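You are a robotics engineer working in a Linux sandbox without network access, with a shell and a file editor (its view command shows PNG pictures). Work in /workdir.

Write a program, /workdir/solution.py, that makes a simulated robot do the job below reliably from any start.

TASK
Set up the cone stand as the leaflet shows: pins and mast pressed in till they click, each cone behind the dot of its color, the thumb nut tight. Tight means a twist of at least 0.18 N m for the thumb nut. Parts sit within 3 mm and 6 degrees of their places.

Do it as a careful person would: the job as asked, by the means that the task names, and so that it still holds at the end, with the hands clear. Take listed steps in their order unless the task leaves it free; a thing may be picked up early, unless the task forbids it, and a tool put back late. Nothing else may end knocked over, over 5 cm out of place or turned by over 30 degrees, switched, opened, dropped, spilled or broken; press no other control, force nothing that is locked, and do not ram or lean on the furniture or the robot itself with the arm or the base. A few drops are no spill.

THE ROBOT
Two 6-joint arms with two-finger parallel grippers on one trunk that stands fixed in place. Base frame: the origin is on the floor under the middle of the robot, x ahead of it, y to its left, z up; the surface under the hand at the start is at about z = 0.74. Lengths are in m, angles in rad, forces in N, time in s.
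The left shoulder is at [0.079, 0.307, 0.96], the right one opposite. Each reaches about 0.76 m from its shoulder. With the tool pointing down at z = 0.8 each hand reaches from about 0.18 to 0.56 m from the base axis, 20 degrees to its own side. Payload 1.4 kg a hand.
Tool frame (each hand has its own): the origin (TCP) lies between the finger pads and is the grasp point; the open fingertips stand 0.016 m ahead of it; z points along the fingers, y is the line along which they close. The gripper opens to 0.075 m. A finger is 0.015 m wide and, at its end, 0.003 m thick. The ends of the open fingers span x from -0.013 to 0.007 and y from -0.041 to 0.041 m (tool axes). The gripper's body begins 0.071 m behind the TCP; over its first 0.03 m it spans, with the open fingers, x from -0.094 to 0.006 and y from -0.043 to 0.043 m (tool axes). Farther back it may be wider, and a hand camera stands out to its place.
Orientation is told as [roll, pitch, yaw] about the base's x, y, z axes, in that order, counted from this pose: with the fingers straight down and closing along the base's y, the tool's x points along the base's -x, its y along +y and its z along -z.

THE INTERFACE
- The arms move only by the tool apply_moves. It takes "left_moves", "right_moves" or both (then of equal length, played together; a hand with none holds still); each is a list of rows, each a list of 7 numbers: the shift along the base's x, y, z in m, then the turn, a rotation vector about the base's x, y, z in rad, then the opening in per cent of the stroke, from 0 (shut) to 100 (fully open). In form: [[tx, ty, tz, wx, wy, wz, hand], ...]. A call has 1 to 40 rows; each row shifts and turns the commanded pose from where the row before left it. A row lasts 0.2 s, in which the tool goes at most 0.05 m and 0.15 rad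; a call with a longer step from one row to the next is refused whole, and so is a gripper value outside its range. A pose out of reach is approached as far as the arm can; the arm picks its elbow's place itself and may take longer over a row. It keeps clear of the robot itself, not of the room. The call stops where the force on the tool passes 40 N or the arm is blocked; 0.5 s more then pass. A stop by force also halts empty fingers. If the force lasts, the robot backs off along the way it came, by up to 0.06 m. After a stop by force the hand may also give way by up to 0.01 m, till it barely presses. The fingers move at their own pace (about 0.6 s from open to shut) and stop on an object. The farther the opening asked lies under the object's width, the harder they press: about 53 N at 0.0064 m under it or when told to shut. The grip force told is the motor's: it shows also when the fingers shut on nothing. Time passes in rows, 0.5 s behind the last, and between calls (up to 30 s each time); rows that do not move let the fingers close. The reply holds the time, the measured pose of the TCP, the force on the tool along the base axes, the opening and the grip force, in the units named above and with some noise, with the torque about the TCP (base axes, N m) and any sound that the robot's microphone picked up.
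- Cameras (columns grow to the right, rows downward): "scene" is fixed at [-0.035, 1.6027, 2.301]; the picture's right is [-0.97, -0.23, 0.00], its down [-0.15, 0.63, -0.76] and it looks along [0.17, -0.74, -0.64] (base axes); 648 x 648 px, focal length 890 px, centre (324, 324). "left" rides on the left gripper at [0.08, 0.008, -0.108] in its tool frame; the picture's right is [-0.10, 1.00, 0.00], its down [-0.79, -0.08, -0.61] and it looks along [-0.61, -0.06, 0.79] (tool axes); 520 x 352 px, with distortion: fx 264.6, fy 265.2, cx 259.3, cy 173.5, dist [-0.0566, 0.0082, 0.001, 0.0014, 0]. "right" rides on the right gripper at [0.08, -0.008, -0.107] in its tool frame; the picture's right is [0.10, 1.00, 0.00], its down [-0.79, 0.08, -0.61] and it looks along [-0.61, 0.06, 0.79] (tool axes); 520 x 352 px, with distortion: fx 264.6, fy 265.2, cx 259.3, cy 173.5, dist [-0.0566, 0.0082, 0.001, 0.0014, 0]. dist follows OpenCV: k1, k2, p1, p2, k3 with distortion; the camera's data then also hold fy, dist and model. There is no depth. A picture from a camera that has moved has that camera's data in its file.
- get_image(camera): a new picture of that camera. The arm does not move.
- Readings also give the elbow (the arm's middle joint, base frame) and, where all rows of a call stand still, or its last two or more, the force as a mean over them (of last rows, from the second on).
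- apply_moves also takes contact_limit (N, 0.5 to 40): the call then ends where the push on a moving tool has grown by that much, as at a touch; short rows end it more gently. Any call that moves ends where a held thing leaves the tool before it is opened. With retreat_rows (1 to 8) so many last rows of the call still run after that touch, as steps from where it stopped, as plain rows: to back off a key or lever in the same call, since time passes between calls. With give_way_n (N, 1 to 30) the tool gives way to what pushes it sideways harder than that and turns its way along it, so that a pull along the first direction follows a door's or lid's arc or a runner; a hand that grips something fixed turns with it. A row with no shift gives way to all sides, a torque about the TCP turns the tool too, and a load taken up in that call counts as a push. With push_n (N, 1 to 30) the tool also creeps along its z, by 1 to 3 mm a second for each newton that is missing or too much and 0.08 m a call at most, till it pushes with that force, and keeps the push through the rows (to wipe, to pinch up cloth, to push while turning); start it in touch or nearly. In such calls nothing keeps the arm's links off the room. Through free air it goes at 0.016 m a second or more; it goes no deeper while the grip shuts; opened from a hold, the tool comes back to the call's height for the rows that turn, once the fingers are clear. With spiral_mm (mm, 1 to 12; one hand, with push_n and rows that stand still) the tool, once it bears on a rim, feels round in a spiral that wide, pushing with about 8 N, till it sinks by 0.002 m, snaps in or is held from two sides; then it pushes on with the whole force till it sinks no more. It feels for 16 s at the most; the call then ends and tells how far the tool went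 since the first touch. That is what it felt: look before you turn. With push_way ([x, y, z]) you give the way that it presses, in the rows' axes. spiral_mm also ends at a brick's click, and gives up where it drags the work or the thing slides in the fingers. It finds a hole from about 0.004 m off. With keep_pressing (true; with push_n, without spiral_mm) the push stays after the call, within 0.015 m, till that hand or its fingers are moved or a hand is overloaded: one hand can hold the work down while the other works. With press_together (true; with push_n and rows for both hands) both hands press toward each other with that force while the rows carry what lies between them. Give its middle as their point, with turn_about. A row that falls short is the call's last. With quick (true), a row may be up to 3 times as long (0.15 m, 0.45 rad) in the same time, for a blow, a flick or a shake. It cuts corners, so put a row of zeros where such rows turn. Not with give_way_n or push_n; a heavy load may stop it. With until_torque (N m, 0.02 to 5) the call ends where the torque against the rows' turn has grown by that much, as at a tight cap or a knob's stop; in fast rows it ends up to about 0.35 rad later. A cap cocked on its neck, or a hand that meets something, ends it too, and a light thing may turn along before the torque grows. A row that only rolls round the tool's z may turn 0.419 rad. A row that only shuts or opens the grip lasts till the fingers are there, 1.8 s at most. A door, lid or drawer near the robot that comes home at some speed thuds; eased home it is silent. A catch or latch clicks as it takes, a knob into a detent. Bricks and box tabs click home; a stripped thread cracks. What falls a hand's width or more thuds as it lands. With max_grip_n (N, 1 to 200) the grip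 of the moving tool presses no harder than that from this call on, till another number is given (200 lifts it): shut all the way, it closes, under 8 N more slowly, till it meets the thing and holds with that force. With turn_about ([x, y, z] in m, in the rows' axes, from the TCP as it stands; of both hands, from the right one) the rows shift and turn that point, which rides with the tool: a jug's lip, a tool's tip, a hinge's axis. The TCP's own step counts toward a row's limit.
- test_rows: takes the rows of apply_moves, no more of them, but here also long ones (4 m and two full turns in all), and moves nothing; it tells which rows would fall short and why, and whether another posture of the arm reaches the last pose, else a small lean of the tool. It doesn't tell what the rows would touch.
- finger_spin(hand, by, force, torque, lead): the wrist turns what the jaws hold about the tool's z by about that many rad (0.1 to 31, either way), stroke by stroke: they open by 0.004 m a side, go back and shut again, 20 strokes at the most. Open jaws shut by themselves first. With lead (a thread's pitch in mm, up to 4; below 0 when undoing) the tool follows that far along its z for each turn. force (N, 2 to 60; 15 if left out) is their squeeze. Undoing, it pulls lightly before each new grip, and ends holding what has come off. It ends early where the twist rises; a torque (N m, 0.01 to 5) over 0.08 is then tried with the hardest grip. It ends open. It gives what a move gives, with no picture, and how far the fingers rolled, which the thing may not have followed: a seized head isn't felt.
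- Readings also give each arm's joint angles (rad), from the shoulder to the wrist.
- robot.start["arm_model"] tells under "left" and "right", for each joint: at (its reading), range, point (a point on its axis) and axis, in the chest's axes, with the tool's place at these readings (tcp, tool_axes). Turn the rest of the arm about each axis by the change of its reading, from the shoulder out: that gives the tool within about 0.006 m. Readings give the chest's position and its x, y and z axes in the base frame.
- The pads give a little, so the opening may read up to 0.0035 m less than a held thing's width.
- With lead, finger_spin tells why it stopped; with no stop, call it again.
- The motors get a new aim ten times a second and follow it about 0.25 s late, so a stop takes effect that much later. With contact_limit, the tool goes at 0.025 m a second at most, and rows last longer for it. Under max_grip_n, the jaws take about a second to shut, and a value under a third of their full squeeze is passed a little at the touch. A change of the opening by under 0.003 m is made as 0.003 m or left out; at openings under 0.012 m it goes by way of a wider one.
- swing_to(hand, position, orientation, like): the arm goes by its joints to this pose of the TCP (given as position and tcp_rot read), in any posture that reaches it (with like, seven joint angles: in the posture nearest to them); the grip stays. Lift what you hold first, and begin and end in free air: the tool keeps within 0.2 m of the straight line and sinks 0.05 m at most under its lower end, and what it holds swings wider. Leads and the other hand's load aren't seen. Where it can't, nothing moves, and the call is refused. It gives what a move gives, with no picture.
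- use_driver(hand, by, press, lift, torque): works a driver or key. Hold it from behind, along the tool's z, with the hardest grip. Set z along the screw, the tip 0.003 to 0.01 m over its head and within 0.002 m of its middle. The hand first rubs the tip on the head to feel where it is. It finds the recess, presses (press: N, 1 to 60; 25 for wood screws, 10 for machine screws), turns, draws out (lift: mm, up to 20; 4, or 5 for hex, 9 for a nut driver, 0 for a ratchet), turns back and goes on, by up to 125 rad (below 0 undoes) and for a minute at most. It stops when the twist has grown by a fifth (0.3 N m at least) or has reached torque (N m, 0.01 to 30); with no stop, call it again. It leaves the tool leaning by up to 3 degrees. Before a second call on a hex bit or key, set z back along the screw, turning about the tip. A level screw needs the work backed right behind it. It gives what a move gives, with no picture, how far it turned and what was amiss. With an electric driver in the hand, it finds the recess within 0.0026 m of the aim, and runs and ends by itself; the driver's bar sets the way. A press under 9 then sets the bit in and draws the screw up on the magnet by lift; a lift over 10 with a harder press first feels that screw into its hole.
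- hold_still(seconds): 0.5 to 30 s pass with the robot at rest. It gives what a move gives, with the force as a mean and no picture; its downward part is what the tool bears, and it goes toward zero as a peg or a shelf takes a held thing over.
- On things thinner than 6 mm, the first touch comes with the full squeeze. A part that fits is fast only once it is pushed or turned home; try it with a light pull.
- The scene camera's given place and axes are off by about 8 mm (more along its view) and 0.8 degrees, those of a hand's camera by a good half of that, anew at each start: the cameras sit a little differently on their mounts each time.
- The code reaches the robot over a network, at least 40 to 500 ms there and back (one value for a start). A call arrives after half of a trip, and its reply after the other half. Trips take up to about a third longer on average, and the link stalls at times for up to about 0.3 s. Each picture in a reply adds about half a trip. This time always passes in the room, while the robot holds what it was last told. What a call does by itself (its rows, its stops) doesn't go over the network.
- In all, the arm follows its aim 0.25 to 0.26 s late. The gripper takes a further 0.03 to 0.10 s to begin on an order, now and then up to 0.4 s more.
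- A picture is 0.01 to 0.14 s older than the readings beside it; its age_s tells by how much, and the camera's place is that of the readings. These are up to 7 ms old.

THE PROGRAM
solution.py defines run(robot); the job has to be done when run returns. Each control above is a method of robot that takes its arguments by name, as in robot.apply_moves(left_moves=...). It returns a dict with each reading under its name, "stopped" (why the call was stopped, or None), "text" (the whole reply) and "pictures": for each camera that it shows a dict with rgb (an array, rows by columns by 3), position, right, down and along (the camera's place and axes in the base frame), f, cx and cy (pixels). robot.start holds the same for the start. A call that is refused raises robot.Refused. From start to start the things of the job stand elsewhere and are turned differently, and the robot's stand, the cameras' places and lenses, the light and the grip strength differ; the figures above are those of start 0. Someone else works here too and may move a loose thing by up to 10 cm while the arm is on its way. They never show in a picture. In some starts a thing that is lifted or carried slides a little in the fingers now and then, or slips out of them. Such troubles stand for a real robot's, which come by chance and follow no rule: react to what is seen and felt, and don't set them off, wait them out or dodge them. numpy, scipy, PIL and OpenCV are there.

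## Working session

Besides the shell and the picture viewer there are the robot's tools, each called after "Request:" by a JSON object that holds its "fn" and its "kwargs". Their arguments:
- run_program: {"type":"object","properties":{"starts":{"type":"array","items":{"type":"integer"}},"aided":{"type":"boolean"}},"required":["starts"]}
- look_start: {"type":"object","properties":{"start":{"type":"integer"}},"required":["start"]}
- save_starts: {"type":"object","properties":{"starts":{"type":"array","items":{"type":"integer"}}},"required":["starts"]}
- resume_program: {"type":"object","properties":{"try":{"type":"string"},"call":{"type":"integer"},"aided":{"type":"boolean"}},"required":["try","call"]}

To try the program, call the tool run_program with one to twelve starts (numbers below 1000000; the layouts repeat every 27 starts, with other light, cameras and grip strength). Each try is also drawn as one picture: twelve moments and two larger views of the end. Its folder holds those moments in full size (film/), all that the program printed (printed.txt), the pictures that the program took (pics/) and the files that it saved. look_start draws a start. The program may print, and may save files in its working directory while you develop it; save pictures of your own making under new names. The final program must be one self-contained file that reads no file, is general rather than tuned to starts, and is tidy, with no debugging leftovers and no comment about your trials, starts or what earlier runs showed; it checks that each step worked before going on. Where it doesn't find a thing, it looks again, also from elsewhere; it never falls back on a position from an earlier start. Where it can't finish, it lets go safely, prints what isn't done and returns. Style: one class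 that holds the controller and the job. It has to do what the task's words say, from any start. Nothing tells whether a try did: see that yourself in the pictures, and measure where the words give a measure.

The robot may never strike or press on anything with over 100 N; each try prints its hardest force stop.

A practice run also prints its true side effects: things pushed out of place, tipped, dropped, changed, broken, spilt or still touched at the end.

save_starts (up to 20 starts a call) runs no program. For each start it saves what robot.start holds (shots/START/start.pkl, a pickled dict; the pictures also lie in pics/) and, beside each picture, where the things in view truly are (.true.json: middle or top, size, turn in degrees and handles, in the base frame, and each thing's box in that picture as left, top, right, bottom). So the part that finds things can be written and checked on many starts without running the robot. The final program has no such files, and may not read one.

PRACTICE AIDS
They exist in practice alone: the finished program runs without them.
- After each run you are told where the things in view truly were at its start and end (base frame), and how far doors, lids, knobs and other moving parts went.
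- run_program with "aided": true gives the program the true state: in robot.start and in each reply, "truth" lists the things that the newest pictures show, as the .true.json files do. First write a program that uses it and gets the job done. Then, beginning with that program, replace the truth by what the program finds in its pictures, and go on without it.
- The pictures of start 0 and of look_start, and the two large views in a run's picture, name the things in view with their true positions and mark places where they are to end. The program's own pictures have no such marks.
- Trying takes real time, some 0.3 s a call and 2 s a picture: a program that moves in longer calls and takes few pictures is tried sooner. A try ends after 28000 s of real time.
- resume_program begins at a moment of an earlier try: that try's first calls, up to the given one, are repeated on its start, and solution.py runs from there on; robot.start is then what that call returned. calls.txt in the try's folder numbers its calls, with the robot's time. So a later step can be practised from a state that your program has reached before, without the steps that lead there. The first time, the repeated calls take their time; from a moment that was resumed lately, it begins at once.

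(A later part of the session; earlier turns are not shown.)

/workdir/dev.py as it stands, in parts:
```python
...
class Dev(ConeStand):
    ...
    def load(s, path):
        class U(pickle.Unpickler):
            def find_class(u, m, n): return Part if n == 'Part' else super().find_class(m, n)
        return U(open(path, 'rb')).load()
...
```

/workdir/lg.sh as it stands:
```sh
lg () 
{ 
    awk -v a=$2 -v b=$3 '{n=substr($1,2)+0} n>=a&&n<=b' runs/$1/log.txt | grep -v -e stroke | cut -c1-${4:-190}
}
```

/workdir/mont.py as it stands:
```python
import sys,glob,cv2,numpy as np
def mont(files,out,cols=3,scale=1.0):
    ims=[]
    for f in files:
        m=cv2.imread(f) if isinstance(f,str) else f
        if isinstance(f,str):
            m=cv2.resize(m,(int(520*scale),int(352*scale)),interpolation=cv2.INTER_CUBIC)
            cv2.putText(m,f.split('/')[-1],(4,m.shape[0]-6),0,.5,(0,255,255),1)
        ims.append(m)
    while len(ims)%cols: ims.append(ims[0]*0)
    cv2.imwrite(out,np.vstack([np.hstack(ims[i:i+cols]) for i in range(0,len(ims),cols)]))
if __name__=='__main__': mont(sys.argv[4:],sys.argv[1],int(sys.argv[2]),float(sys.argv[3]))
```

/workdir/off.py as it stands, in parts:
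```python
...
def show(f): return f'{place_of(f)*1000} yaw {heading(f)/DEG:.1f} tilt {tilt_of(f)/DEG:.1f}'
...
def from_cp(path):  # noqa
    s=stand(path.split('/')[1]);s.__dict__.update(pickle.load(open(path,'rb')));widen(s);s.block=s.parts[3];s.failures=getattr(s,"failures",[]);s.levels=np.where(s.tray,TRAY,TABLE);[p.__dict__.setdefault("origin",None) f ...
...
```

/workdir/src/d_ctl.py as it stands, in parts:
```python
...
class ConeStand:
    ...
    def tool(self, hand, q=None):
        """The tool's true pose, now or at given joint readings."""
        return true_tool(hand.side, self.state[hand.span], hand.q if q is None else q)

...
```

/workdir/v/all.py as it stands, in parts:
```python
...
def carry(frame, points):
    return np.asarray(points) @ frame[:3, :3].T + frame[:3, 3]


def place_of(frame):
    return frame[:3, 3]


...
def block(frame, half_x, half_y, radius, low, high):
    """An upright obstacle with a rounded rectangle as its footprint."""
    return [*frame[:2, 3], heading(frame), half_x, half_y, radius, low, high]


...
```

```bash
cd /workdir; . ./lg.sh; lg 042_start312 440 600 200; cat vw.py; cat src/b_vis.py | head -200
```

```text
[442 t813] confirm mast [0.8, 0.89] [-0.2  0.7  1.2 -0.1 -0.1  0. ]
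[442 t813]   placed False 
[442 t813] checkpoint 10_holder call 442 cpu 138
[442 t813] GRASP holder  left az 105 lean 50 follow 1 roll -9 past 0 ease 0.16 [727.9 247.2 742.3] yaw -90.0 tilt 0.6
[446 t831]   fit sight holder 0.98 d [13.   3.2 -5.9] z 736.5 tilt 1.4
[446 t831] TROUBLE RuntimeError('there is no room to take the holder that way') ['fit_next:2520', 'take:2125', 'hold:2114', 'grasp:2669', 'grasp:2089', 'sight:2165']
[446 t831] recover
[454 t845] GRASP holder  left az 60 lean 50 follow 1 roll 24 past 0 ease 0.05 [741.  250.4 736.5] yaw -90.0 tilt 1.4
[457 t854]   fit sight holder 1.00 d [ 2.2 -0.2 -0.5] z 736.0 tilt 0.5
[459 t857]   fit sight holder 0.98 d [-0.9 -3.4 -1.8] z 734.1 tilt 1.0
[461 t859]   fit sight holder 0.86 d [-0.1 -0.4 -0.3] z 733.9 tilt 0.8
[464 t864]   shut 35.0
[466 t865]    wide [0.22] [0.45] [-10.5 -20.   -4.1 -25.   12.7   0.9]
[466 t865] measure holder [0.45] marks 0/0 grip [ -5.  -13.5  -9.1 -21.6   9.    0.9]
[466 t865] DELIVER holder None [744.2 265.7 738.7] yaw -79.4 tilt 29.8
[467 t868]   lookouts [] inf
[468 t868]    wide [0.19] [0.91] [  1.4  -7.8  -4.7 -12.2  -3.6   0.4]
[468 t868] measure holder [0.91] marks 0/0 grip [  6.4   6.8   6.7  12.7 -13.5  -2. ]
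[468 t868]     at [-7.5  1.3 25.6] 
[468 t868] recover
[475 t883] DELIVER holder base [ 389.6 -186.8  761. ] yaw 0.8 tilt 0.0
[477 t897]    >> heard: thud | stopped in row 32 (left hand): the held thing left the tool; the commanded pose is now the measured one
[477 t897] TROUBLE RuntimeError('the holder has left the fingers') ['fit_next:2527', 'deliver:2676', 'deliver:2176', 'travel:1308', 'follow:1190', 'check_hold:2538']
[477 t897] recover
[493 t927]   fit find_lost holder 0.12 d [0.6 1.  0.4] z 761.4 tilt 0.1
[493 t927]   fit find_lost holder 0.33 d [9.2 2.6 0.8] z 761.8 tilt 14.5
[493 t927]   fit find_lost holder 0.21 d [ 9.1 13.6 -0.9] z 739.1 tilt 1.8
[493 t927]   fit find_lost holder 0.27 d [-13.   -7.6   0. ] z 740.0 tilt 4.0
[493 t927]   fit find_lost holder 0.26 d [-12.6  13.3  -0.5] z 739.5 tilt 0.7
[497 t932]   fit find_lost holder 0.13 d [0.5 0.7 0.3] z 761.3 tilt 0.1
[497 t932]   fit find_lost holder 0.33 d [9.2 2.6 0.8] z 761.8 tilt 14.5
[497 t932]   fit find_lost holder 0.21 d [ 9.1 13.6 -0.9] z 739.1 tilt 1.8
[497 t932]   fit find_lost holder 0.27 d [-13.   -7.6   0. ] z 740.0 tilt 4.0
[497 t932]   fit find_lost holder 0.26 d [-12.6  13.3  -0.5] z 739.5 tilt 0.7
[503 t948]   fit find_lost holder 0.13 d [0.5 0.7 0.3] z 761.3 tilt 0.1
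[503 t948]   fit find_lost holder 0.53 d [ 3.1  6.1 -0.3] z 760.7 tilt 4.2
[503 t948]   fit find_lost holder 0.15 d [-13.7 -13.5  -0.2] z 739.8 tilt 4.7
[503 t948]   fit find_lost holder 0.21 d [ 9.1 13.6 -0.9] z 739.1 tilt 1.8
[503 t948]   fit find_lost holder 0.26 d [-12.6  13.3  -0.5] z 739.5 tilt 0.7
[503 t948] GRASP holder  right az 30 lean 3 follow 1 roll 9 past 0 ease 0.25 [ 447.1 -113.9  760.7] yaw -90.4 tilt 4.2
[506 t964]   fit sight holder 0.26 d [-0.   0.1 -0.7] z 760.0 tilt 4.8
[506 t964] TROUBLE RuntimeError('the holder is not where it was') ['fit_next:2520', 'take:2125', 'hold:2114', 'grasp:2669', 'grasp:2089', 'sight:2163']
[506 t964] recover
[520 t990]   fit find_lost holder 0.10 d [ 1.  -0.3  0.7] z 761.7 tilt 0.2
[520 t990]   fit find_lost holder 0.33 d [-6.5  3.6 -0.3] z 760.7 tilt 7.9
[520 t990]   fit find_lost holder 0.50 d [12.9  5.9  0. ] z 761.0 tilt 6.9
[520 t990]   fit find_lost holder 0.33 d [11.2  8.8  0.1] z 740.1 tilt 7.9
[520 t990]   fit find_lost holder 0.22 d [  7.6 -15.3   1.1] z 741.1 tilt 5.5
[520 t990] GRASP holder  right az 15 lean 3 follow 1 roll 0 past 0 ease 0.21 [ 448.9 -114.1  761. ] yaw -89.8 tilt 6.9
[523 t1009]   fit sight holder 0.29 d [10.  -3.1 -1.1] z 759.9 tilt 3.1
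[523 t1009] TROUBLE RuntimeError('the holder is not where it was') ['fit_next:2520', 'take:2125', 'hold:2114', 'grasp:2669', 'grasp:2089', 'sight:2163']
[523 t1009] recover
[536 t1034]   fit find_lost holder 0.06 d [ 0.8 -0.7  0.4] z 761.4 tilt 0.1
[536 t1034]   fit find_lost holder 0.46 d [10.3  4.   0.2] z 761.2 tilt 7.4
[536 t1034]   fit find_lost holder None
[536 t1034]   fit find_lost holder 0.41 d [-1.6 15.1 -0.6] z 739.4 tilt 8.5
[536 t1034]   fit find_lost holder 0.33 d [ 7.2 -2.4 -0.8] z 747.2 tilt 3.5
[540 t1038]   fit find_lost holder 0.14 d [ 1.2 -0.4  0.1] z 761.1 tilt 0.1
[540 t1038]   fit find_lost holder 0.46 d [10.6  1.8  0.1] z 761.1 tilt 4.2
[540 t1038]   fit find_lost holder None
[540 t1038]   fit find_lost holder 0.75 d [-4.7  9.3 -3.5] z 736.5 tilt 21.4
[540 t1038] TROUBLE RuntimeError('there is no way to take the holder') ['fit_next:2520', 'take:2124']
[540 t1038] recover
[552 t1075]   fit find_lost holder 0.07 d [ 1.7  1.6 -0.7] z 760.3 tilt 0.1
[552 t1075]   fit find_lost holder 0.53 d [ 5.5  8.8 -0.7] z 760.3 tilt 8.4
[552 t1075]   fit find_lost holder 0.54 d [-15.6  -9.4   0.5] z 761.5 tilt 11.1
[552 t1075]   fit find_lost holder 0.52 d [15.2 15.4  3. ] z 743.0 tilt 8.2
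[552 t1075]   fit find_lost holder 0.27 d [12.1 -4.5  0.1] z 748.1 tilt 3.6
[552 t1075] GRASP holder  right az 30 lean -10 follow 0.5 roll 0 past 0 ease 0.27 [ 452.4 -117.4  761.5] yaw -90.2 tilt 11.1
[555 t1092]   fit sight holder 0.26 d [-5.2  0.5 -2.6] z 758.9 tilt 11.7
[555 t1092] TROUBLE RuntimeError('the holder is not where it was') ['fit_next:2520', 'take:2125', 'hold:2114', 'grasp:2669', 'grasp:2089', 'sight:2163']
[555 t1092] recover
[568 t1115]   fit find_lost holder 0.06 d [-0.6  0.5  0.6] z 761.6 tilt 0.1
[568 t1115]   fit find_lost holder 0.34 d [-9.3 -2.9  1.9] z 762.9 tilt 6.0
[568 t1115]   fit find_lost holder 0.46 d [14.   4.   0.4] z 761.4 tilt 7.7
[568 t1115]   fit find_lost holder 0.38 d [ 0.9 14.7  0.3] z 740.3 tilt 6.8
[572 t1120]   fit find_lost holder 0.12 d [ 1.5 -0.5  0.2] z 761.2 tilt 0.1
[572 t1120]   fit find_lost holder 0.49 d [ 8.5  1.2 -0.2] z 760.8 tilt 1.8
[572 t1120]   fit find_lost holder None
[572 t1120]   fit find_lost holder 0.27 d [-3.2 10.9 -1. ] z 739.0 tilt 3.0
[572 t1120]   fit find_lost holder 0.28 d [  0.8 -12.8  -1.1] z 738.9 tilt 3.6
[576 t1129]   fit find_lost holder 0.12 d [ 0.4  0.5 -0.1] z 760.9 tilt 0.1
[576 t1129]   fit find_lost holder 0.40 d [10.7  1.9  0. ] z 761.0 tilt 9.6
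[576 t1129]   fit find_lost holder 0.35 d [ 7.2 14.4 -1.1] z 738.9 tilt 3.2
[576 t1129]   fit find_lost holder 0.20 d [-1.4  5.9  0.3] z 740.3 tilt 8.4
[576 t1129]   fit find_lost holder 0.43 d [ -6.2 -13.    0.5] z 740.5 tilt 10.7
[582 t1146]   fit find_lost holder 0.12 d [ 0.4  0.5 -0.1] z 760.9 tilt 0.1
[582 t1146]   fit find_lost holder 0.40 d [ 9.2  3.1 -0.3] z 760.7 tilt 12.2
[582 t1146]   fit find_lost holder 0.35 d [ 7.2 14.4 -1.1] z 738.9 tilt 3.2
[582 t1146]   fit find_lost holder 0.24 d [-14.9  -8.3   0.3] z 740.3 tilt 2.7
[582 t1146]   fit find_lost holder 0.27 d [-3.2 10.9 -1. ] z 739.0 tilt 3.0
[587 t1158]   fit find_lost holder 0.12 d [ 0.3  0.7 -0. ] z 761.0 tilt 0.1
[587 t1158]   fit find_lost holder 0.47 d [ 3.7  6.8 -0.6] z 760.4 tilt 7.2
[587 t1158]   fit find_lost holder 0.35 d [ 7.2 14.4 -1.1] z 738.9 tilt 3.2
[587 t1158]   fit find_lost holder 0.24 d [-14.9  -8.3   0.3] z 740.3 tilt 2.7
[587 t1158]   fit find_lost holder 0.48 d [-6.6  2.7  0.9] z 740.9 tilt 14.9
[593 t1170]   fit find_lost holder 0.07 d [ 1.5 -0.1  0.6] z 761.6 tilt 0.2
[593 t1170]   fit find_lost holder 0.56 d [ 4.2 11.3 -0.8] z 760.2 tilt 7.8
[593 t1170]   fit find_lost holder 0.41 d [-3.3  8.9 -1.9] z 738.1 tilt 11.8
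[593 t1170]   fit find_lost holder 0.43 d [-15.4 -12.3  -1. ] z 760.0 tilt 7.6
[593 t1170]   fit find_lost holder 0.19 d [8.8 3.8 0.6] z 740.6 tilt 8.8
[593 t1170] GRASP holder  right az 180 lean 35 follow 1 roll 0 past 0 ease 0.20 [ 448.2 -112.7  760.2] yaw -90.5 tilt 7.8
[597 t1192]   fit sight holder 0.48 d [-5.5  9.5  5. ] z 765.2 tilt 31.2
[597 t1192] TROUBLE RuntimeError('there is no room to take the holder that way') ['fit_next:2520', 'take:2125', 'hold:2114', 'grasp:2669', 'grasp:2089', 'sight:2165']
[597 t1192] checkpoint 11_holder call 597 cpu 224
from off import *
# vw.py "RUN:[calls] RUN:[calls]" scale radius z cols: held part (red, as believed before the measure) in the shots taken at these calls
sc=float(sys.argv[2]) if len(sys.argv)>2 else 1;rad=int(sys.argv[3]) if len(sys.argv)>3 else 0;z=float(sys.argv[4])/1000 if len(sys.argv)>4 else 0;ims=[]
for item in sys.argv[1].split():
  run,sel=item.split(':');sel=eval(sel);L=load(run)['shots'];s=from_cp(sorted(glob.glob(f'runs/{run}/cp_*'))[0])
  for r in L:
    if r['n'] not in sel: continue
    sh=at_shot(s,r);items=[];c=carry(s.tool(sh.hand),(0,0,0));hid=None
    for p in s.parts:
        if p.hand:
            items.append((s.tool(p.hand)@p.grip,OUTLINES[p.kind],(0,0,255)));c=carry(items[-1][0],UP*z)
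            if p.hand is not sh.hand: p.frame=items[-1][0];hid=s.masked(sh,p)
        elif p.frame is not None and carry(inverse(sh.camera),place_of(p.frame))[2]>.03 and p.kind in r['tag']:
            items.append((p.frame,outline_of(p),(0,255,0)))
            if rad and not any(q.hand for q in s.parts): c=carry(p.frame,UP*z)
    if os.environ.get('MASK'):
        hid=sh.hidden if hid is None else hid;e=(hid>0)&~(cv2.erode(hid,np.ones((3,3),np.uint8))>0);sh.rgb[e]=sh.rgb[e]//2+(127,127,0)
    m=draw(sh,items,sc,(*project(sh,c),rad) if rad else None,hid);cv2.putText(m,f"{run[9:]}:{r['n']} {r['hand']} {r['tag']}",(4,16),0,.5,(0,255,255),1);ims.append(m)
mont(ims,'v/a.png',int(sys.argv[5]) if len(sys.argv)>5 else 3)

# --------------------------------------------------------------------------------- pictures

def make_shot(picture, camera):
    """A picture with its lens, the camera's pose and the layers that the edge search uses."""
    rgb = np.ascontiguousarray(picture['rgb'])
    smooth = cv2.GaussianBlur(rgb.astype(np.float32), (0, 0), 0.8)
    logs = cv2.GaussianBlur(np.log(smooth + 15), (0, 0), 1.0)
    return Record(rgb=rgb, smooth=smooth, camera=camera, hidden=np.zeros(rgb.shape[:2], np.uint8),
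                  slope_u=cv2.Sobel(logs, -1, 1, 0) / 8, slope_v=cv2.Sobel(logs, -1, 0, 1) / 8,
                  focal=np.array([picture['f'], picture.get('fy', picture['f'])]),
                  centre=np.array([picture['cx'], picture['cy']]),
                  lens=np.array(picture.get('dist', np.zeros(5)), float))


def project(shot, points):
    """Pixels of points; those far outside the view all land outside the picture."""
    local = carry(inverse(shot.camera), points)
    flat = np.clip(local[..., :2] / np.maximum(local[..., 2:], 1e-3), -1.6, 1.6)
    x, y = flat[..., 0], flat[..., 1]
    k1, k2, p1, p2, k3 = shot.lens
    r = x * x + y * y
    gain = 1 + r * (k1 + r * (k2 + r * k3))
    bent = np.stack([x * gain + 2 * p1 * x * y + p2 * (r + 2 * x * x),
                     y * gain + 2 * p2 * x * y + p1 * (r + 2 * y * y)], -1)
    return bent * shot.focal + shot.centre


def rays(shot, pixels):
    matrix = np.array([[shot.focal[0], 0, shot.centre[0]], [0, shot.focal[1], shot.centre[1]],
                       [0, 0, 1]])
    flat = cv2.undistortPoints(np.reshape(pixels, (-1, 1, 2)).astype(float), matrix, shot.lens)
    return np.c_[flat[:, 0], np.ones(len(flat))] @ shot.camera[:3, :3].T


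def on_level(shot, pixels, height):
    """Where the rays of pixels meet a level plane."""
    way, eye = rays(shot, pixels), place_of(shot.camera)
    return eye + way * (height - eye[2]) / np.minimum(way[:, 2:], -1e-3)


def sample(layer, pixels):
    grid = np.float32(pixels).reshape(-1, pixels.shape[-2], 2)
    values = cv2.remap(layer, grid, None, cv2.INTER_LINEAR)
    return values.reshape(pixels.shape[:-1] + layer.shape[2:])


def in_view(shot, pixels, hidden=None):
    hidden = shot.hidden if hidden is None else hidden
    size = np.array(hidden.shape[::-1])
    index = np.clip(np.round(pixels), 0, size - 1).astype(int)
    inside = ((pixels > 3) & (pixels < size - 4)).all(-1)
    return inside & (hidden[index[..., 1], index[..., 0]] == 0)


def cover(mask, shot, points, border=2):
    """Marks the convex hull of points in a mask."""
    hull = cv2.convexHull(np.int32(np.round(project(shot, points))))
    cv2.fillConvexPoly(mask, hull, 1)
    cv2.polylines(mask, [hull], True, 1, 2 * border + 1)


# An outline is an array of rows (point, tangent, shade).  Seen from the camera, it runs
# counterclockwise round what it bounds; shade is 1 where that is darker than its surround,
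# -1 where it is lighter and 0 where it may be either.

def line(start, end, count, shade=0):
    start, end = np.array(start, float), np.array(end, float)
    steps = (np.arange(count)[:, None] + 1) / (count + 1)
    return np.c_[start + steps * (end - start), np.tile([*unit(end - start), shade], (count, 1))]


def arc(centre, radius, count, shade=0, middle=0.0, half=math.pi):
    angles = middle + half * (2 * np.arange(count) + 1 - count) / count
    out = np.c_[np.cos(angles), np.sin(angles), np.zeros(count)]
    return np.c_[centre + radius * out, np.cross(UP, out), np.full(count, shade)]


def frame_lines(centre, half_x, half_y, counts, shade=0):
    corners = centre + np.array([[1, -1, 0], [1, 1, 0], [-1, 1, 0], [-1, -1, 0]]) * (half_x, half_y, 0)
    return np.vstack([line(corners[i], corners[(i + 1) % 4], counts[i % 2], shade) for i in range(4)])


def trace(shot, frame, outline):
    """Points, pixels, outward normals and shades of an outline at a pose."""
    rows = outline(carry(inverse(frame), place_of(shot.camera)))
    points = carry(frame, rows[:, :3])
    pixels = project(shot, points)
    along = unit(project(shot, points + 1e-4 * rows[:, 3:6] @ frame[:3, :3].T) - pixels)
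    return points, pixels, np.c_[-along[:, 1], along[:, 0]], rows[:, 6]


def edge_strength(shot, pixels, normals, shades):
    """0 to 1: how clearly an edge of the right direction and shade lies at each pixel."""
    du, dv = sample(shot.slope_u, pixels), sample(shot.slope_v, pixels)
    across = du * normals[:, :1] + dv * normals[:, 1:]
    along = dv * normals[:, :1] - du * normals[:, 1:]
    right_way = across.sum(-1) * shades >= 0
    return np.clip((norm(across) - 0.7 * norm(along)) * right_way / 0.08, 0, 1)


def best_shift(views, frames, outline, offsets):
    """The pose, among all shifted by the offsets, whose outline lies best on edges in the views."""
    def scores(frame, shot, hidden):
        points, _, normals, shades = trace(shot, frame, outline)
        pixels = project(shot, points + offsets[:, None])
        seen = in_view(shot, pixels, hidden)
        return (edge_strength(shot, pixels, normals, shades) * seen).sum(1) / (
            0.7 * seen.sum(1) + 0.3 * seen.sum(1).max() + 1)

    table = np.array([sum(scores(frame, *view) for view in views) for frame in frames])
    row, column = np.unravel_index(table.argmax(), table.shape)
    return pose(offsets[column]) @ frames[row]


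def grid(step, *reaches):
    axes = [np.arange(-round(reach / step), round(reach / step) + 1) * step for reach in reaches]
    return np.stack(np.meshgrid(*axes), -1).reshape(-1, len(reaches))


def find_edges(shot, pixels, normals, shades, reach):
    """Offset along each normal of the strongest edge within reach, and its contrast."""
    steps = np.arange(-reach - 1, reach + 1.01, 0.5)
    profile = sample(shot.smooth, pixels[:, None] + steps[:, None] * normals[:, None])
    rise = profile[:, 2:] - profile[:, :-2]
    height = norm(rise) * (rise.sum(-1) * shades[:, None] >= 0)
    steps = steps[1:-1]
    peak = (height[:, 1:-1] >= height[:, :-2]) & (height[:, 1:-1] >= height[:, 2:])
    best = (peak * height[:, 1:-1] / (1 + (steps[1:-1] / reach) ** 2)).argmax(1)
    rows = np.arange(len(pixels))
    before, top, after = height[rows, best], height[rows, best + 1], height[rows, best + 2]
    offsets = steps[best + 1] + 0.25 * (before - after) / np.minimum(before - 2 * top + after, -1e-6)
    found = peak[rows, best]
    return np.where(found, offsets, 0), found * top / (profile[rows, best + 2].mean(-1) + 15)


def sighting(shot, hidden, outline, frame, lever=np.eye(6)):
    """An outline that should show at a pose in a shot; the lever turns the unknowns into its move."""
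    return Record(shot=shot, hidden=hidden, outline=outline, frame=frame, lever=lever)


def adjust(sights, doubt, reaches=(5, 4, 3, 2, 2)):
    """Finds the unknowns that lay all sights' outlines on edges; doubt is their covariance before.

    Light and blur make things look a little wider or slimmer, so each sight's swell is fitted too.
    Returns the unknowns and their covariance.  Each sight is left with its fitted pose, the count of
    its points in view, and the number and the share of those that found an edge.
    """
    size = len(doubt)
    known = block_diag(np.linalg.inv(doubt), np.eye(len(sights)) / 0.6 ** 2)
    state = np.zeros(len(known))

    def misses(k, extra=0.0):
        sight = sights[k]
        frame = sight.frame @ nudge(sight.lever @ state[:size] + extra)
        return ((project(sight.shot, carry(frame, sight.points)) - sight.goals) * sight.normals).sum(1) + state[size + k]

    for reach in reaches:
        for sight in sights:
            frame = sight.frame @ nudge(sight.lever @ state[:size])
            points, pixels, normals, shades = trace(sight.shot, frame, sight.outline)
            offsets, contrast = find_edges(sight.shot, pixels, normals, shades, reach)
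            seen = in_view(sight.shot, pixels, sight.hidden)
            sight.points, sight.normals = carry(inverse(frame), points)[seen], normals[seen]
            sight.goals = (pixels + offsets[:, None] * normals)[seen]
            sight.trust = np.clip((contrast[seen] - 0.03) / 0.12, 0, 1)
        for _ in range(3):
            information, pull = known, known @ state
            for k, sight in enumerate(sights):
                miss = misses(k)
                slopes = np.zeros((len(state), len(miss)))
                slopes[:size] = sight.lever.T @ [(misses(k, 1e-5 * axis) - miss) / 1e-5 for axis in np.eye(6)]
                slopes[size + k] = 1
                weighted = slopes * sight.trust / (1 + (3 * miss / reach) ** 2) ** 2 / 0.6 ** 2
                information, pull = information + weighted @ slopes.T, pull + weighted @ miss
            state = state - np.linalg.solve(information, pull)
            state[size:] = np.clip(state[size:], -1, 1)
    for k, sight in enumerate(sights):
        sight.count, sight.hits = len(sight.trust), int(((abs(misses(k)) < 0.8) & (sight.trust > 0.15)).sum())
        sight.share, sight.frame = sight.hits / max(sight.count, 1), sight.frame @ nudge(sight.lever @ state[:size])
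    return state[:size], np.linalg.inv(information)[:size, :size]


def fit_outline(view, outline, start, doubt, reaches=(4, 3, 2, 2)):
    """Fits one outline in a view, which is a shot and the mask of what is hidden in it."""
    fit = sighting(*view, outline, start)
    fit.doubt = adjust([fit], doubt, reaches)[1]
    return fit


# ---------------------------------------------------------------------------------- gripper

# The open fingers' outline as the left camera sees it (mm, tool frame); the right is its mirror.
FINGER_CORNERS = np.array([
    (7.5, -66.3, -63.7), (7.0, -45.0, -11.6), (7.0, -40.2, 15.8), (6.0, -37.9, 16.3),
    (-6.0, -37.4, 15.0), (-60.5, -39.7, -52.4), (-67.2, 41.2, -46.7), (-6.0, 37.4, 14.3),
    (5.6, 37.9, 16.9), (6.9, 40.2, 16.1), (7.2, 45.0, -11.9), (7.2, 62.4, -53.4),
    (8.5, 2.8, -64.3), (7.9, 27.5, -63.9)]) * MM
FINGER_EDGES = [(0, 1, 10), (1, 2, 6), (2, 3, 2), (3, 4, 3), (4, 5, 14), (6, 7, 14), (7, 8, 3),
                (8, 9, 2), (9, 10, 6), (10, 11, 10), (12, 13, 6)]
```

```bash
cd /workdir; python3 vw.py "042_start339:[407,418,420,422,451,453] 042_start312:[459,461,466]" 1.2 0 0 3
```

```text
(no output)
```

View /workdir/v/a.png

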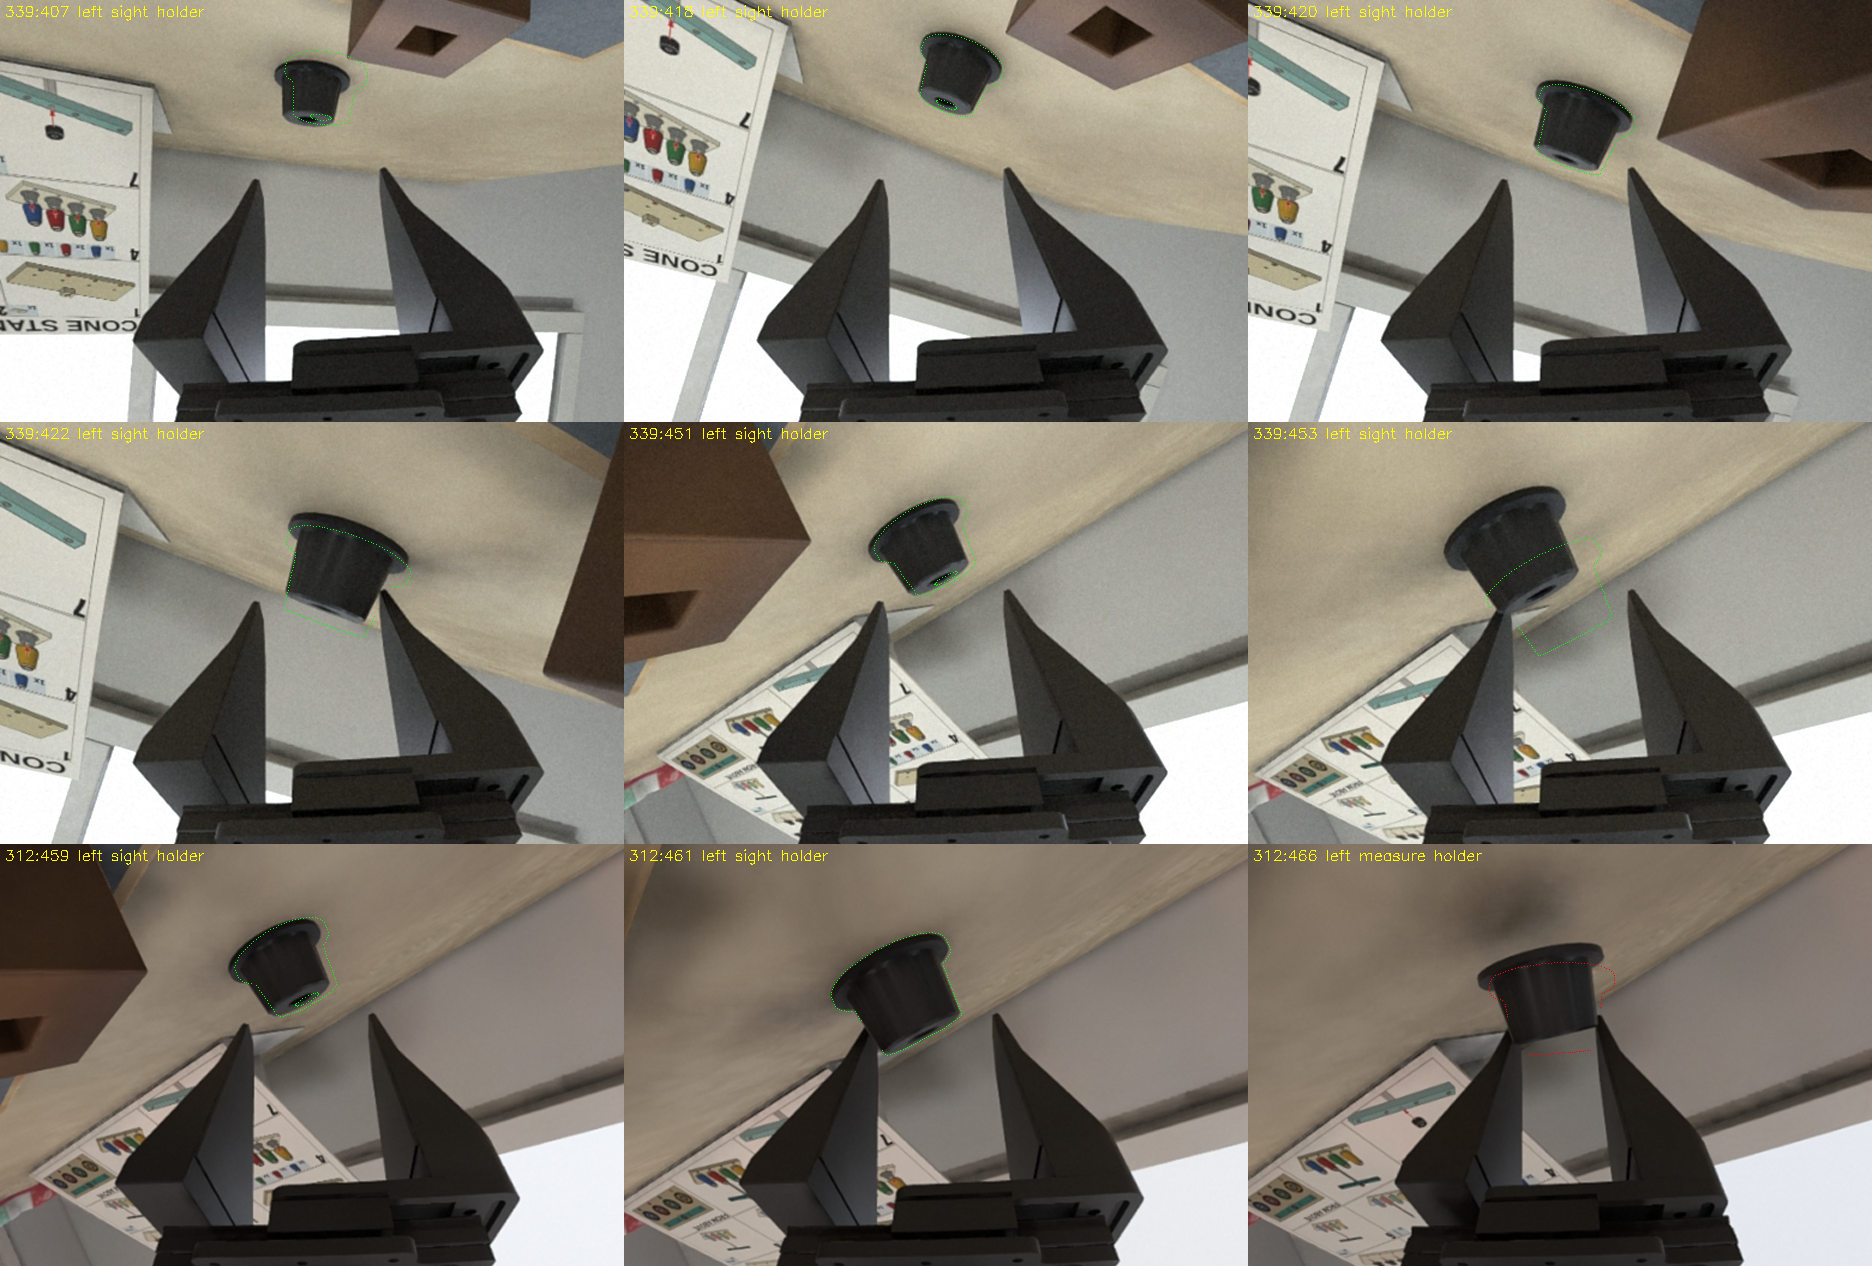

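```bash
cd /workdir; sed -n 60,200p off.py; cat > t72.py <<'EOF'
from off import *
run=sys.argv[1];a,b=int(sys.argv[2]),int(sys.argv[3])
D=pickle.load(open(f'runs/{run}/log.pkl','rb'));s=from_cp(sorted(glob.glob(f'runs/{run}/cp_*'))[-1]);h=s.hands[0]
np.set_printoptions(precision=2)
for n,name,r in D['calls']:
    if a<=n<=b and 'left_position' in r:
        q=np.delete(r['left_joint angles'],2);t=s.tool(h,q)
        print(n,name[:9],'tcp',(place_of(t)*1000).round(1),'cam',(carry(t,(.088,0,-.118))*1000).round(0),'q',q,'F',r['left_ft_force'],'T',r['left_ft_torque'])
print(show(s.block.frame),show(s.rack.frame));print(np.array(s.rims)[1:]*[1000,1000,57,1000,1000,1000,1000,1000])
EOF
python3 t72.py 042_start339 404 456
```

```text
    for c in('scene','left','right'):
        for th in json.load(open(f'shots/{k}/pics/000_{c}.true.json'))['things']: T[(th['name'],tuple(th['centre']))]=th
    return list(T.values())
def true_stand(k):
    s=stand(f'start{k}');T=true_things(k);P=tparts(T);s.colours=['yellow','green','red','blue'];s.ceiling=TRAY;s.places=s.all_places();s.rims=[floor(.7)]
    b=[t for t in T if 'stand base' in t['name']][0];s.put(s.base,shift(*b['centre'][:2],TABLE)@spin((b['yaw']+90)*DEG))
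    pins=sorted([place_of(p.frame) for p in P if p.kind=='pin'],key=lambda p:p[1]);d=pins[-1]-pins[0]
    s.put(s.rack,shift(*np.mean(pins,0)[:2],TRAY)@spin(math.atan2(-d[0],d[1])))
    for p in s.lost():
        c=[q for q in P if q.kind==p.kind and q.colour==p.colour]
        if c: P.remove(c[0]);f=c[0].frame;s.put(p,f@spin(wrap(heading(f),math.pi)-heading(f)))
        else: s.parts.remove(p)
    for h in s.hands: h.q=s.joints(h,hand_pose((0.24,-0.45*h.side,1.03),-0.6*h.side,20*DEG));h.aim=h.read=s.tool(h)
    return s
def load_sv(k):
    s=stand(f'start{k}');s.__dict__.update(pickle.load(open(f'v/sv_start{k}.pkl','rb')));widen(s);s.block=s.parts[3];s.ceiling=TRAY;s.places=s.all_places();s.rims=s.rims or [floor(.7)]
    for p in s.parts: p.place=None;p.refits=0;p.moves=0
    for h in s.hands: h.q=s.joints(h,hand_pose((0.24,-0.45*h.side,1.03),-0.6*h.side,20*DEG));h.aim=h.read=s.tool(h)
    return s
def topmap(s,sc=1):
    m=np.zeros(s.bare.shape+(3,),np.uint8);m[s.bare]=(90,140,170);m[s.tray]=(150,120,100)
    pts=np.c_[CELLS.reshape(-1,2)]
    for b in s.blocks():
        x,y,yaw,hx,hy,r,lo,hi=b;d=pts-(x,y)
        ins=np.hypot(np.maximum(abs(d@(math.cos(yaw),math.sin(yaw)))-hx,0),np.maximum(abs(d@(-math.sin(yaw),math.cos(yaw)))-hy,0))<=r
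        ins=ins.reshape(m.shape[:2]);m[ins]=m[ins]*.4+np.array((255,255,255) if hi<.77 and hy>.14 else (0,0,200))*.6
    return cv2.resize(m[::-1,::-1],None,fx=sc,fy=sc,interpolation=cv2.INTER_NEAREST)
__main__.Part=Part
import types
sys.modules['partmod']=types.ModuleType('partmod');sys.modules['partmod'].Part=Part
def from_cp(path):  # noqa
    s=stand(path.split('/')[1]);s.__dict__.update(pickle.load(open(path,'rb')));widen(s);s.block=s.parts[3];s.failures=getattr(s,"failures",[]);s.levels=np.where(s.tray,TRAY,TABLE);[p.__dict__.setdefault("origin",None) for p in s.parts];return s
def at_shot(s,r):
    s.state=wide(r['state'])
    for h,m in zip(s.hands,r['mounts']): h.mount=m;h.load=None
    for p,d in zip(s.parts,r['parts']):
        p.frame,p.seat,p.grip,p.done=d['frame'],d['seat'],d['grip'],d['done'];p.hold=d.get('hold',p.grip);p.doubt=d.get("doubt");p.parent=None if d['parent'] is None else s.parts[d['parent']]
        p.hand=d['hand'] and s.hands[d['hand']=='right']
        if p.hand: p.hand.load=p
    sh=toshot(s,r);sh.hand.cream=r['cream'];return sh
404 apply_mov tcp [442.9 -46.3 940.2] cam [440.  99. 964.] q [ 0.59  0.68  1.17  0.84  0.98 -0.77] F [4.4, -3.6, 0.4] T [0.0, -0.11, 0.07]
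405 apply_mov tcp [443.  -46.3 940.2] cam [440.  99. 964.] q [ 0.59  0.68  1.17  0.84  0.98 -0.77] F [5.5, -3.7, -0.1] T [0.01, -0.07, 0.07]
406 apply_mov tcp [655.7 246.8 827.9] cam [513. 211. 835.] q [0.11 0.89 1.39 0.02 1.75 0.39] F [0.7, -0.8, 2.6] T [0.03, 0.06, -0.1]
408 apply_mov tcp [655.7 246.8 827.9] cam [513. 211. 835.] q [0.11 0.89 1.39 0.02 1.75 0.39] F [-0.2, 0.3, 1.7] T [-0.01, 0.09, -0.12]
409 apply_mov tcp [654.9 247.3 826.5] cam [513. 211. 834.] q [0.11 0.89 1.4  0.02 1.75 0.4 ] F [-0.5, -0.3, 2.4] T [-0.01, 0.04, -0.05]
410 apply_mov tcp [ 242.   450.7 1029.8] cam [ 140.  380. 1109.] q [-0.67 -0.24  1.84  1.23  1.56 -0.03] F [2.3, 0.7, 2.5] T [0.05, 0.02, 0.05]
411 apply_mov tcp [ 241.2  450.2 1029.7] cam [ 139.  380. 1109.] q [-0.67 -0.24  1.84  1.23  1.55 -0.04] F [3.1, 0.4, 2.1] T [0.09, -0.03, 0.06]
412 apply_mov tcp [ 241.2  450.2 1029.7] cam [ 139.  380. 1109.] q [-0.67 -0.24  1.84  1.23  1.55 -0.04] F [1.5, 0.3, 1.1] T [0.09, -0.01, 0.06]
413 apply_mov tcp [ 241.2  450.2 1029.7] cam [ 139.  380. 1109.] q [-0.67 -0.24  1.84  1.23  1.55 -0.04] F [3.2, 1.0, 1.9] T [0.05, -0.02, 0.07]
414 apply_mov tcp [336.4 102.1 995.7] cam [ 235.  139. 1096.] q [0.59 0.3  1.41 1.3  1.62 0.27] F [-5.7, 4.7, -5.3] T [-0.11, -0.07, -0.09]
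416 apply_mov tcp [337.3 102.2 995.8] cam [ 236.  139. 1096.] q [0.59 0.3  1.4  1.31 1.62 0.27] F [-2.2, 1.7, -1.5] T [-0.06, 0.04, 0.0]
417 apply_mov tcp [675.5 256.4 826.6] cam [533. 218. 832.] q [ 0.04  0.93  1.38 -0.1   1.57  0.55] F [0.7, -0.7, 1.8] T [0.03, 0.08, 0.02]
419 apply_mov tcp [707.2 249.4 787.9] cam [565. 211. 797.] q [ 0.05  1.15  1.1  -0.    1.58  0.56] F [-16.3, 1.4, 3.2] T [0.01, -0.14, -0.13]
421 apply_mov tcp [741.1 247.1 766.8] cam [597. 216. 776.] q [0.04 1.41 0.64 0.2  1.52 0.53] F [-16.9, -0.2, 2.6] T [0.01, -0.06, 0.16]
423 apply_mov tcp [744.5 247.  772.9] cam [601. 216. 781.] q [0.04 1.41 0.63 0.2  1.52 0.53] F [2.0, -0.8, 1.1] T [0.01, -0.04, 0.09]
424 apply_mov tcp [740.7 248.4 764.6] cam [597. 218. 774.] q [0.04 1.41 0.66 0.18 1.52 0.52] F [-6.1, 0.3, 2.2] T [0.04, -0.03, 0.06]
425 apply_mov tcp [695.8 251.6 808. ] cam [552. 221. 816.] q [ 0.03  1.06  1.19 -0.02  1.51  0.52] F [13.0, -1.1, -3.0] T [0.01, 0.11, 0.14]
426 apply_mov tcp [ 240.4  450.3 1029.2] cam [ 138.  379. 1107.] q [-0.67 -0.26  1.86  1.22  1.56 -0.04] F [3.4, 0.6, 3.2] T [0.07, -0.13, 0.0]
427 apply_mov tcp [ 240.5  450.1 1029.2] cam [ 138.  379. 1107.] q [-0.67 -0.26  1.86  1.22  1.56 -0.04] F [2.6, 0.2, 2.2] T [0.01, -0.08, 0.04]
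428 apply_mov tcp [ 240.4  450.3 1029.2] cam [ 138.  379. 1107.] q [-0.67 -0.26  1.86  1.22  1.56 -0.04] F [3.6, 0.5, 1.9] T [0.02, -0.14, 0.04]
429 apply_mov tcp [ 240.4  450.3 1029.2] cam [ 138.  379. 1107.] q [-0.67 -0.26  1.86  1.22  1.56 -0.04] F [2.8, 0.5, 2.6] T [0.02, -0.1, 0.05]
430 apply_mov tcp [335.9 102.4 995.7] cam [ 233.  141. 1094.] q [0.59 0.28 1.43 1.28 1.62 0.26] F [-6.4, 5.7, -4.4] T [-0.08, -0.05, -0.08]
432 apply_mov tcp [403.5 303.2 998.7] cam [ 275.  303. 1071.] q [-0.01  0.1   1.66  1.01  1.57  0.02] F [2.1, -0.6, 1.0] T [0.01, 0.03, 0.08]
434 apply_mov tcp [ 419.5  420.1 1001.3] cam [ 333.  507. 1083.] q [-0.34  0.42  1.22  1.41  1.27 -1.07] F [-7.2, -3.7, -4.0] T [0.08, -0.02, 0.03]
436 apply_mov tcp [ 420.1  420.4 1002. ] cam [ 334.  507. 1084.] q [-0.34  0.43  1.21  1.42  1.27 -1.08] F [-4.8, -3.1, -2.8] T [0.07, -0.02, 0.08]
437 apply_mov tcp [675.7 275.4 828.8] cam [549. 350. 825.] q [-0.02  0.96  1.29  0.02  1.22 -0.43] F [0.7, 0.7, 1.7] T [0.05, 0.1, -0.01]
439 apply_mov tcp [675.7 275.4 828.8] cam [549. 350. 825.] q [-0.02  0.96  1.29  0.02  1.22 -0.43] F [0.3, 1.0, 1.7] T [0.05, 0.09, -0.01]
440 apply_mov tcp [675.5 275.4 827.6] cam [549. 350. 824.] q [-0.02  0.96  1.29  0.02  1.22 -0.43] F [-0.8, 0.2, 1.4] T [0.05, 0.03, -0.01]
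441 apply_mov tcp [ 240.9  451.7 1025.5] cam [ 139.  382. 1106.] q [-0.68 -0.24  1.86  1.22  1.55 -0.04] F [2.2, 1.6, 2.6] T [-0.01, -0.07, -0.05]
442 apply_mov tcp [ 239.2  452.3 1025. ] cam [ 138.  382. 1106.] q [-0.68 -0.24  1.86  1.22  1.55 -0.04] F [4.0, 1.1, 2.1] T [-0.01, -0.04, -0.01]
443 apply_mov tcp [ 239.2  452.3 1025. ] cam [ 138.  382. 1106.] q [-0.68 -0.24  1.86  1.22  1.55 -0.04] F [3.7, 1.6, 2.1] T [0.05, -0.09, -0.01]
444 apply_mov tcp [ 239.2  452.3 1025. ] cam [ 138.  382. 1106.] q [-0.68 -0.24  1.86  1.22  1.55 -0.04] F [2.8, 1.1, 1.7] T [-0.01, -0.06, -0.01]
445 apply_mov tcp [335.5 102.6 997.7] cam [ 233.  140. 1097.] q [0.6  0.29 1.41 1.3  1.62 0.27] F [-3.0, 2.1, -2.4] T [-0.09, -0.04, -0.01]
447 apply_mov tcp [335.9 102.2 997.9] cam [ 234.  139. 1097.] q [0.6  0.29 1.41 1.3  1.62 0.27] F [-3.7, 2.7, -3.7] T [-0.07, -0.01, -0.02]
448 apply_mov tcp [677.8 258.8 825.2] cam [548. 329. 831.] q [ 0.08  0.94  1.36 -0.07  1.49 -0.56] F [0.8, -0.8, 1.7] T [0.01, 0.15, 0.1]
450 apply_mov tcp [712.7 251.3 789.8] cam [584. 321. 798.] q [ 0.09  1.17  1.04  0.04  1.49 -0.55] F [-17.1, 0.2, 2.9] T [0.04, -0.13, 0.03]
452 apply_mov tcp [743.5 243.1 759.4] cam [616. 315. 771.] q [ 0.1   1.46  0.55  0.26  1.49 -0.56] F [-13.2, 0.9, 2.1] T [0.03, -0.02, 0.13]
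454 apply_mov tcp [746.3 242.9 764.2] cam [618. 315. 774.] q [ 0.1   1.46  0.54  0.26  1.49 -0.56] F [3.7, 0.0, 0.7] T [0.02, 0.07, 0.09]
455 apply_mov tcp [747.5 242.8 764.9] cam [619. 315. 773.] q [ 0.1   1.46  0.55  0.24  1.49 -0.56] F [3.7, 0.3, 0.3] T [0.02, 0.1, 0.08]
456 apply_mov tcp [701.7 253.3 802. ] cam [573. 325. 809.] q [ 0.09  1.09  1.16 -0.01  1.48 -0.56] F [9.6, -2.2, -2.5] T [0.04, 0.09, 0.1]
[614.32 262.1  747.14] yaw -0.3 tilt 0.5 [534.15 232.57 746.39] yaw -0.3 tilt 0.5
[[ 671.82 -398.91   -2.98    2.    130.      0.    740.    755.  ]
 [ 546.91 -260.18   86.55    2.    130.      0.    740.    755.  ]
 [ 408.18 -385.09  176.09    2.    130.      0.    740.    755.  ]
 [ 533.09 -523.82  -92.52    2.    130.      0.    740.    755.  ]
 [ 643.98  233.7    -0.99    2.    130.      0.    740.    755.  ]
 [ 514.3   367.98   88.54    2.    130.      0.    740.    755.  ]
 [ 380.02  238.3   178.08    2.    130.      0.    740.    755.  ]
 [ 509.7   104.02  -90.53    2.    130.      0.    740.    755.  ]]
```

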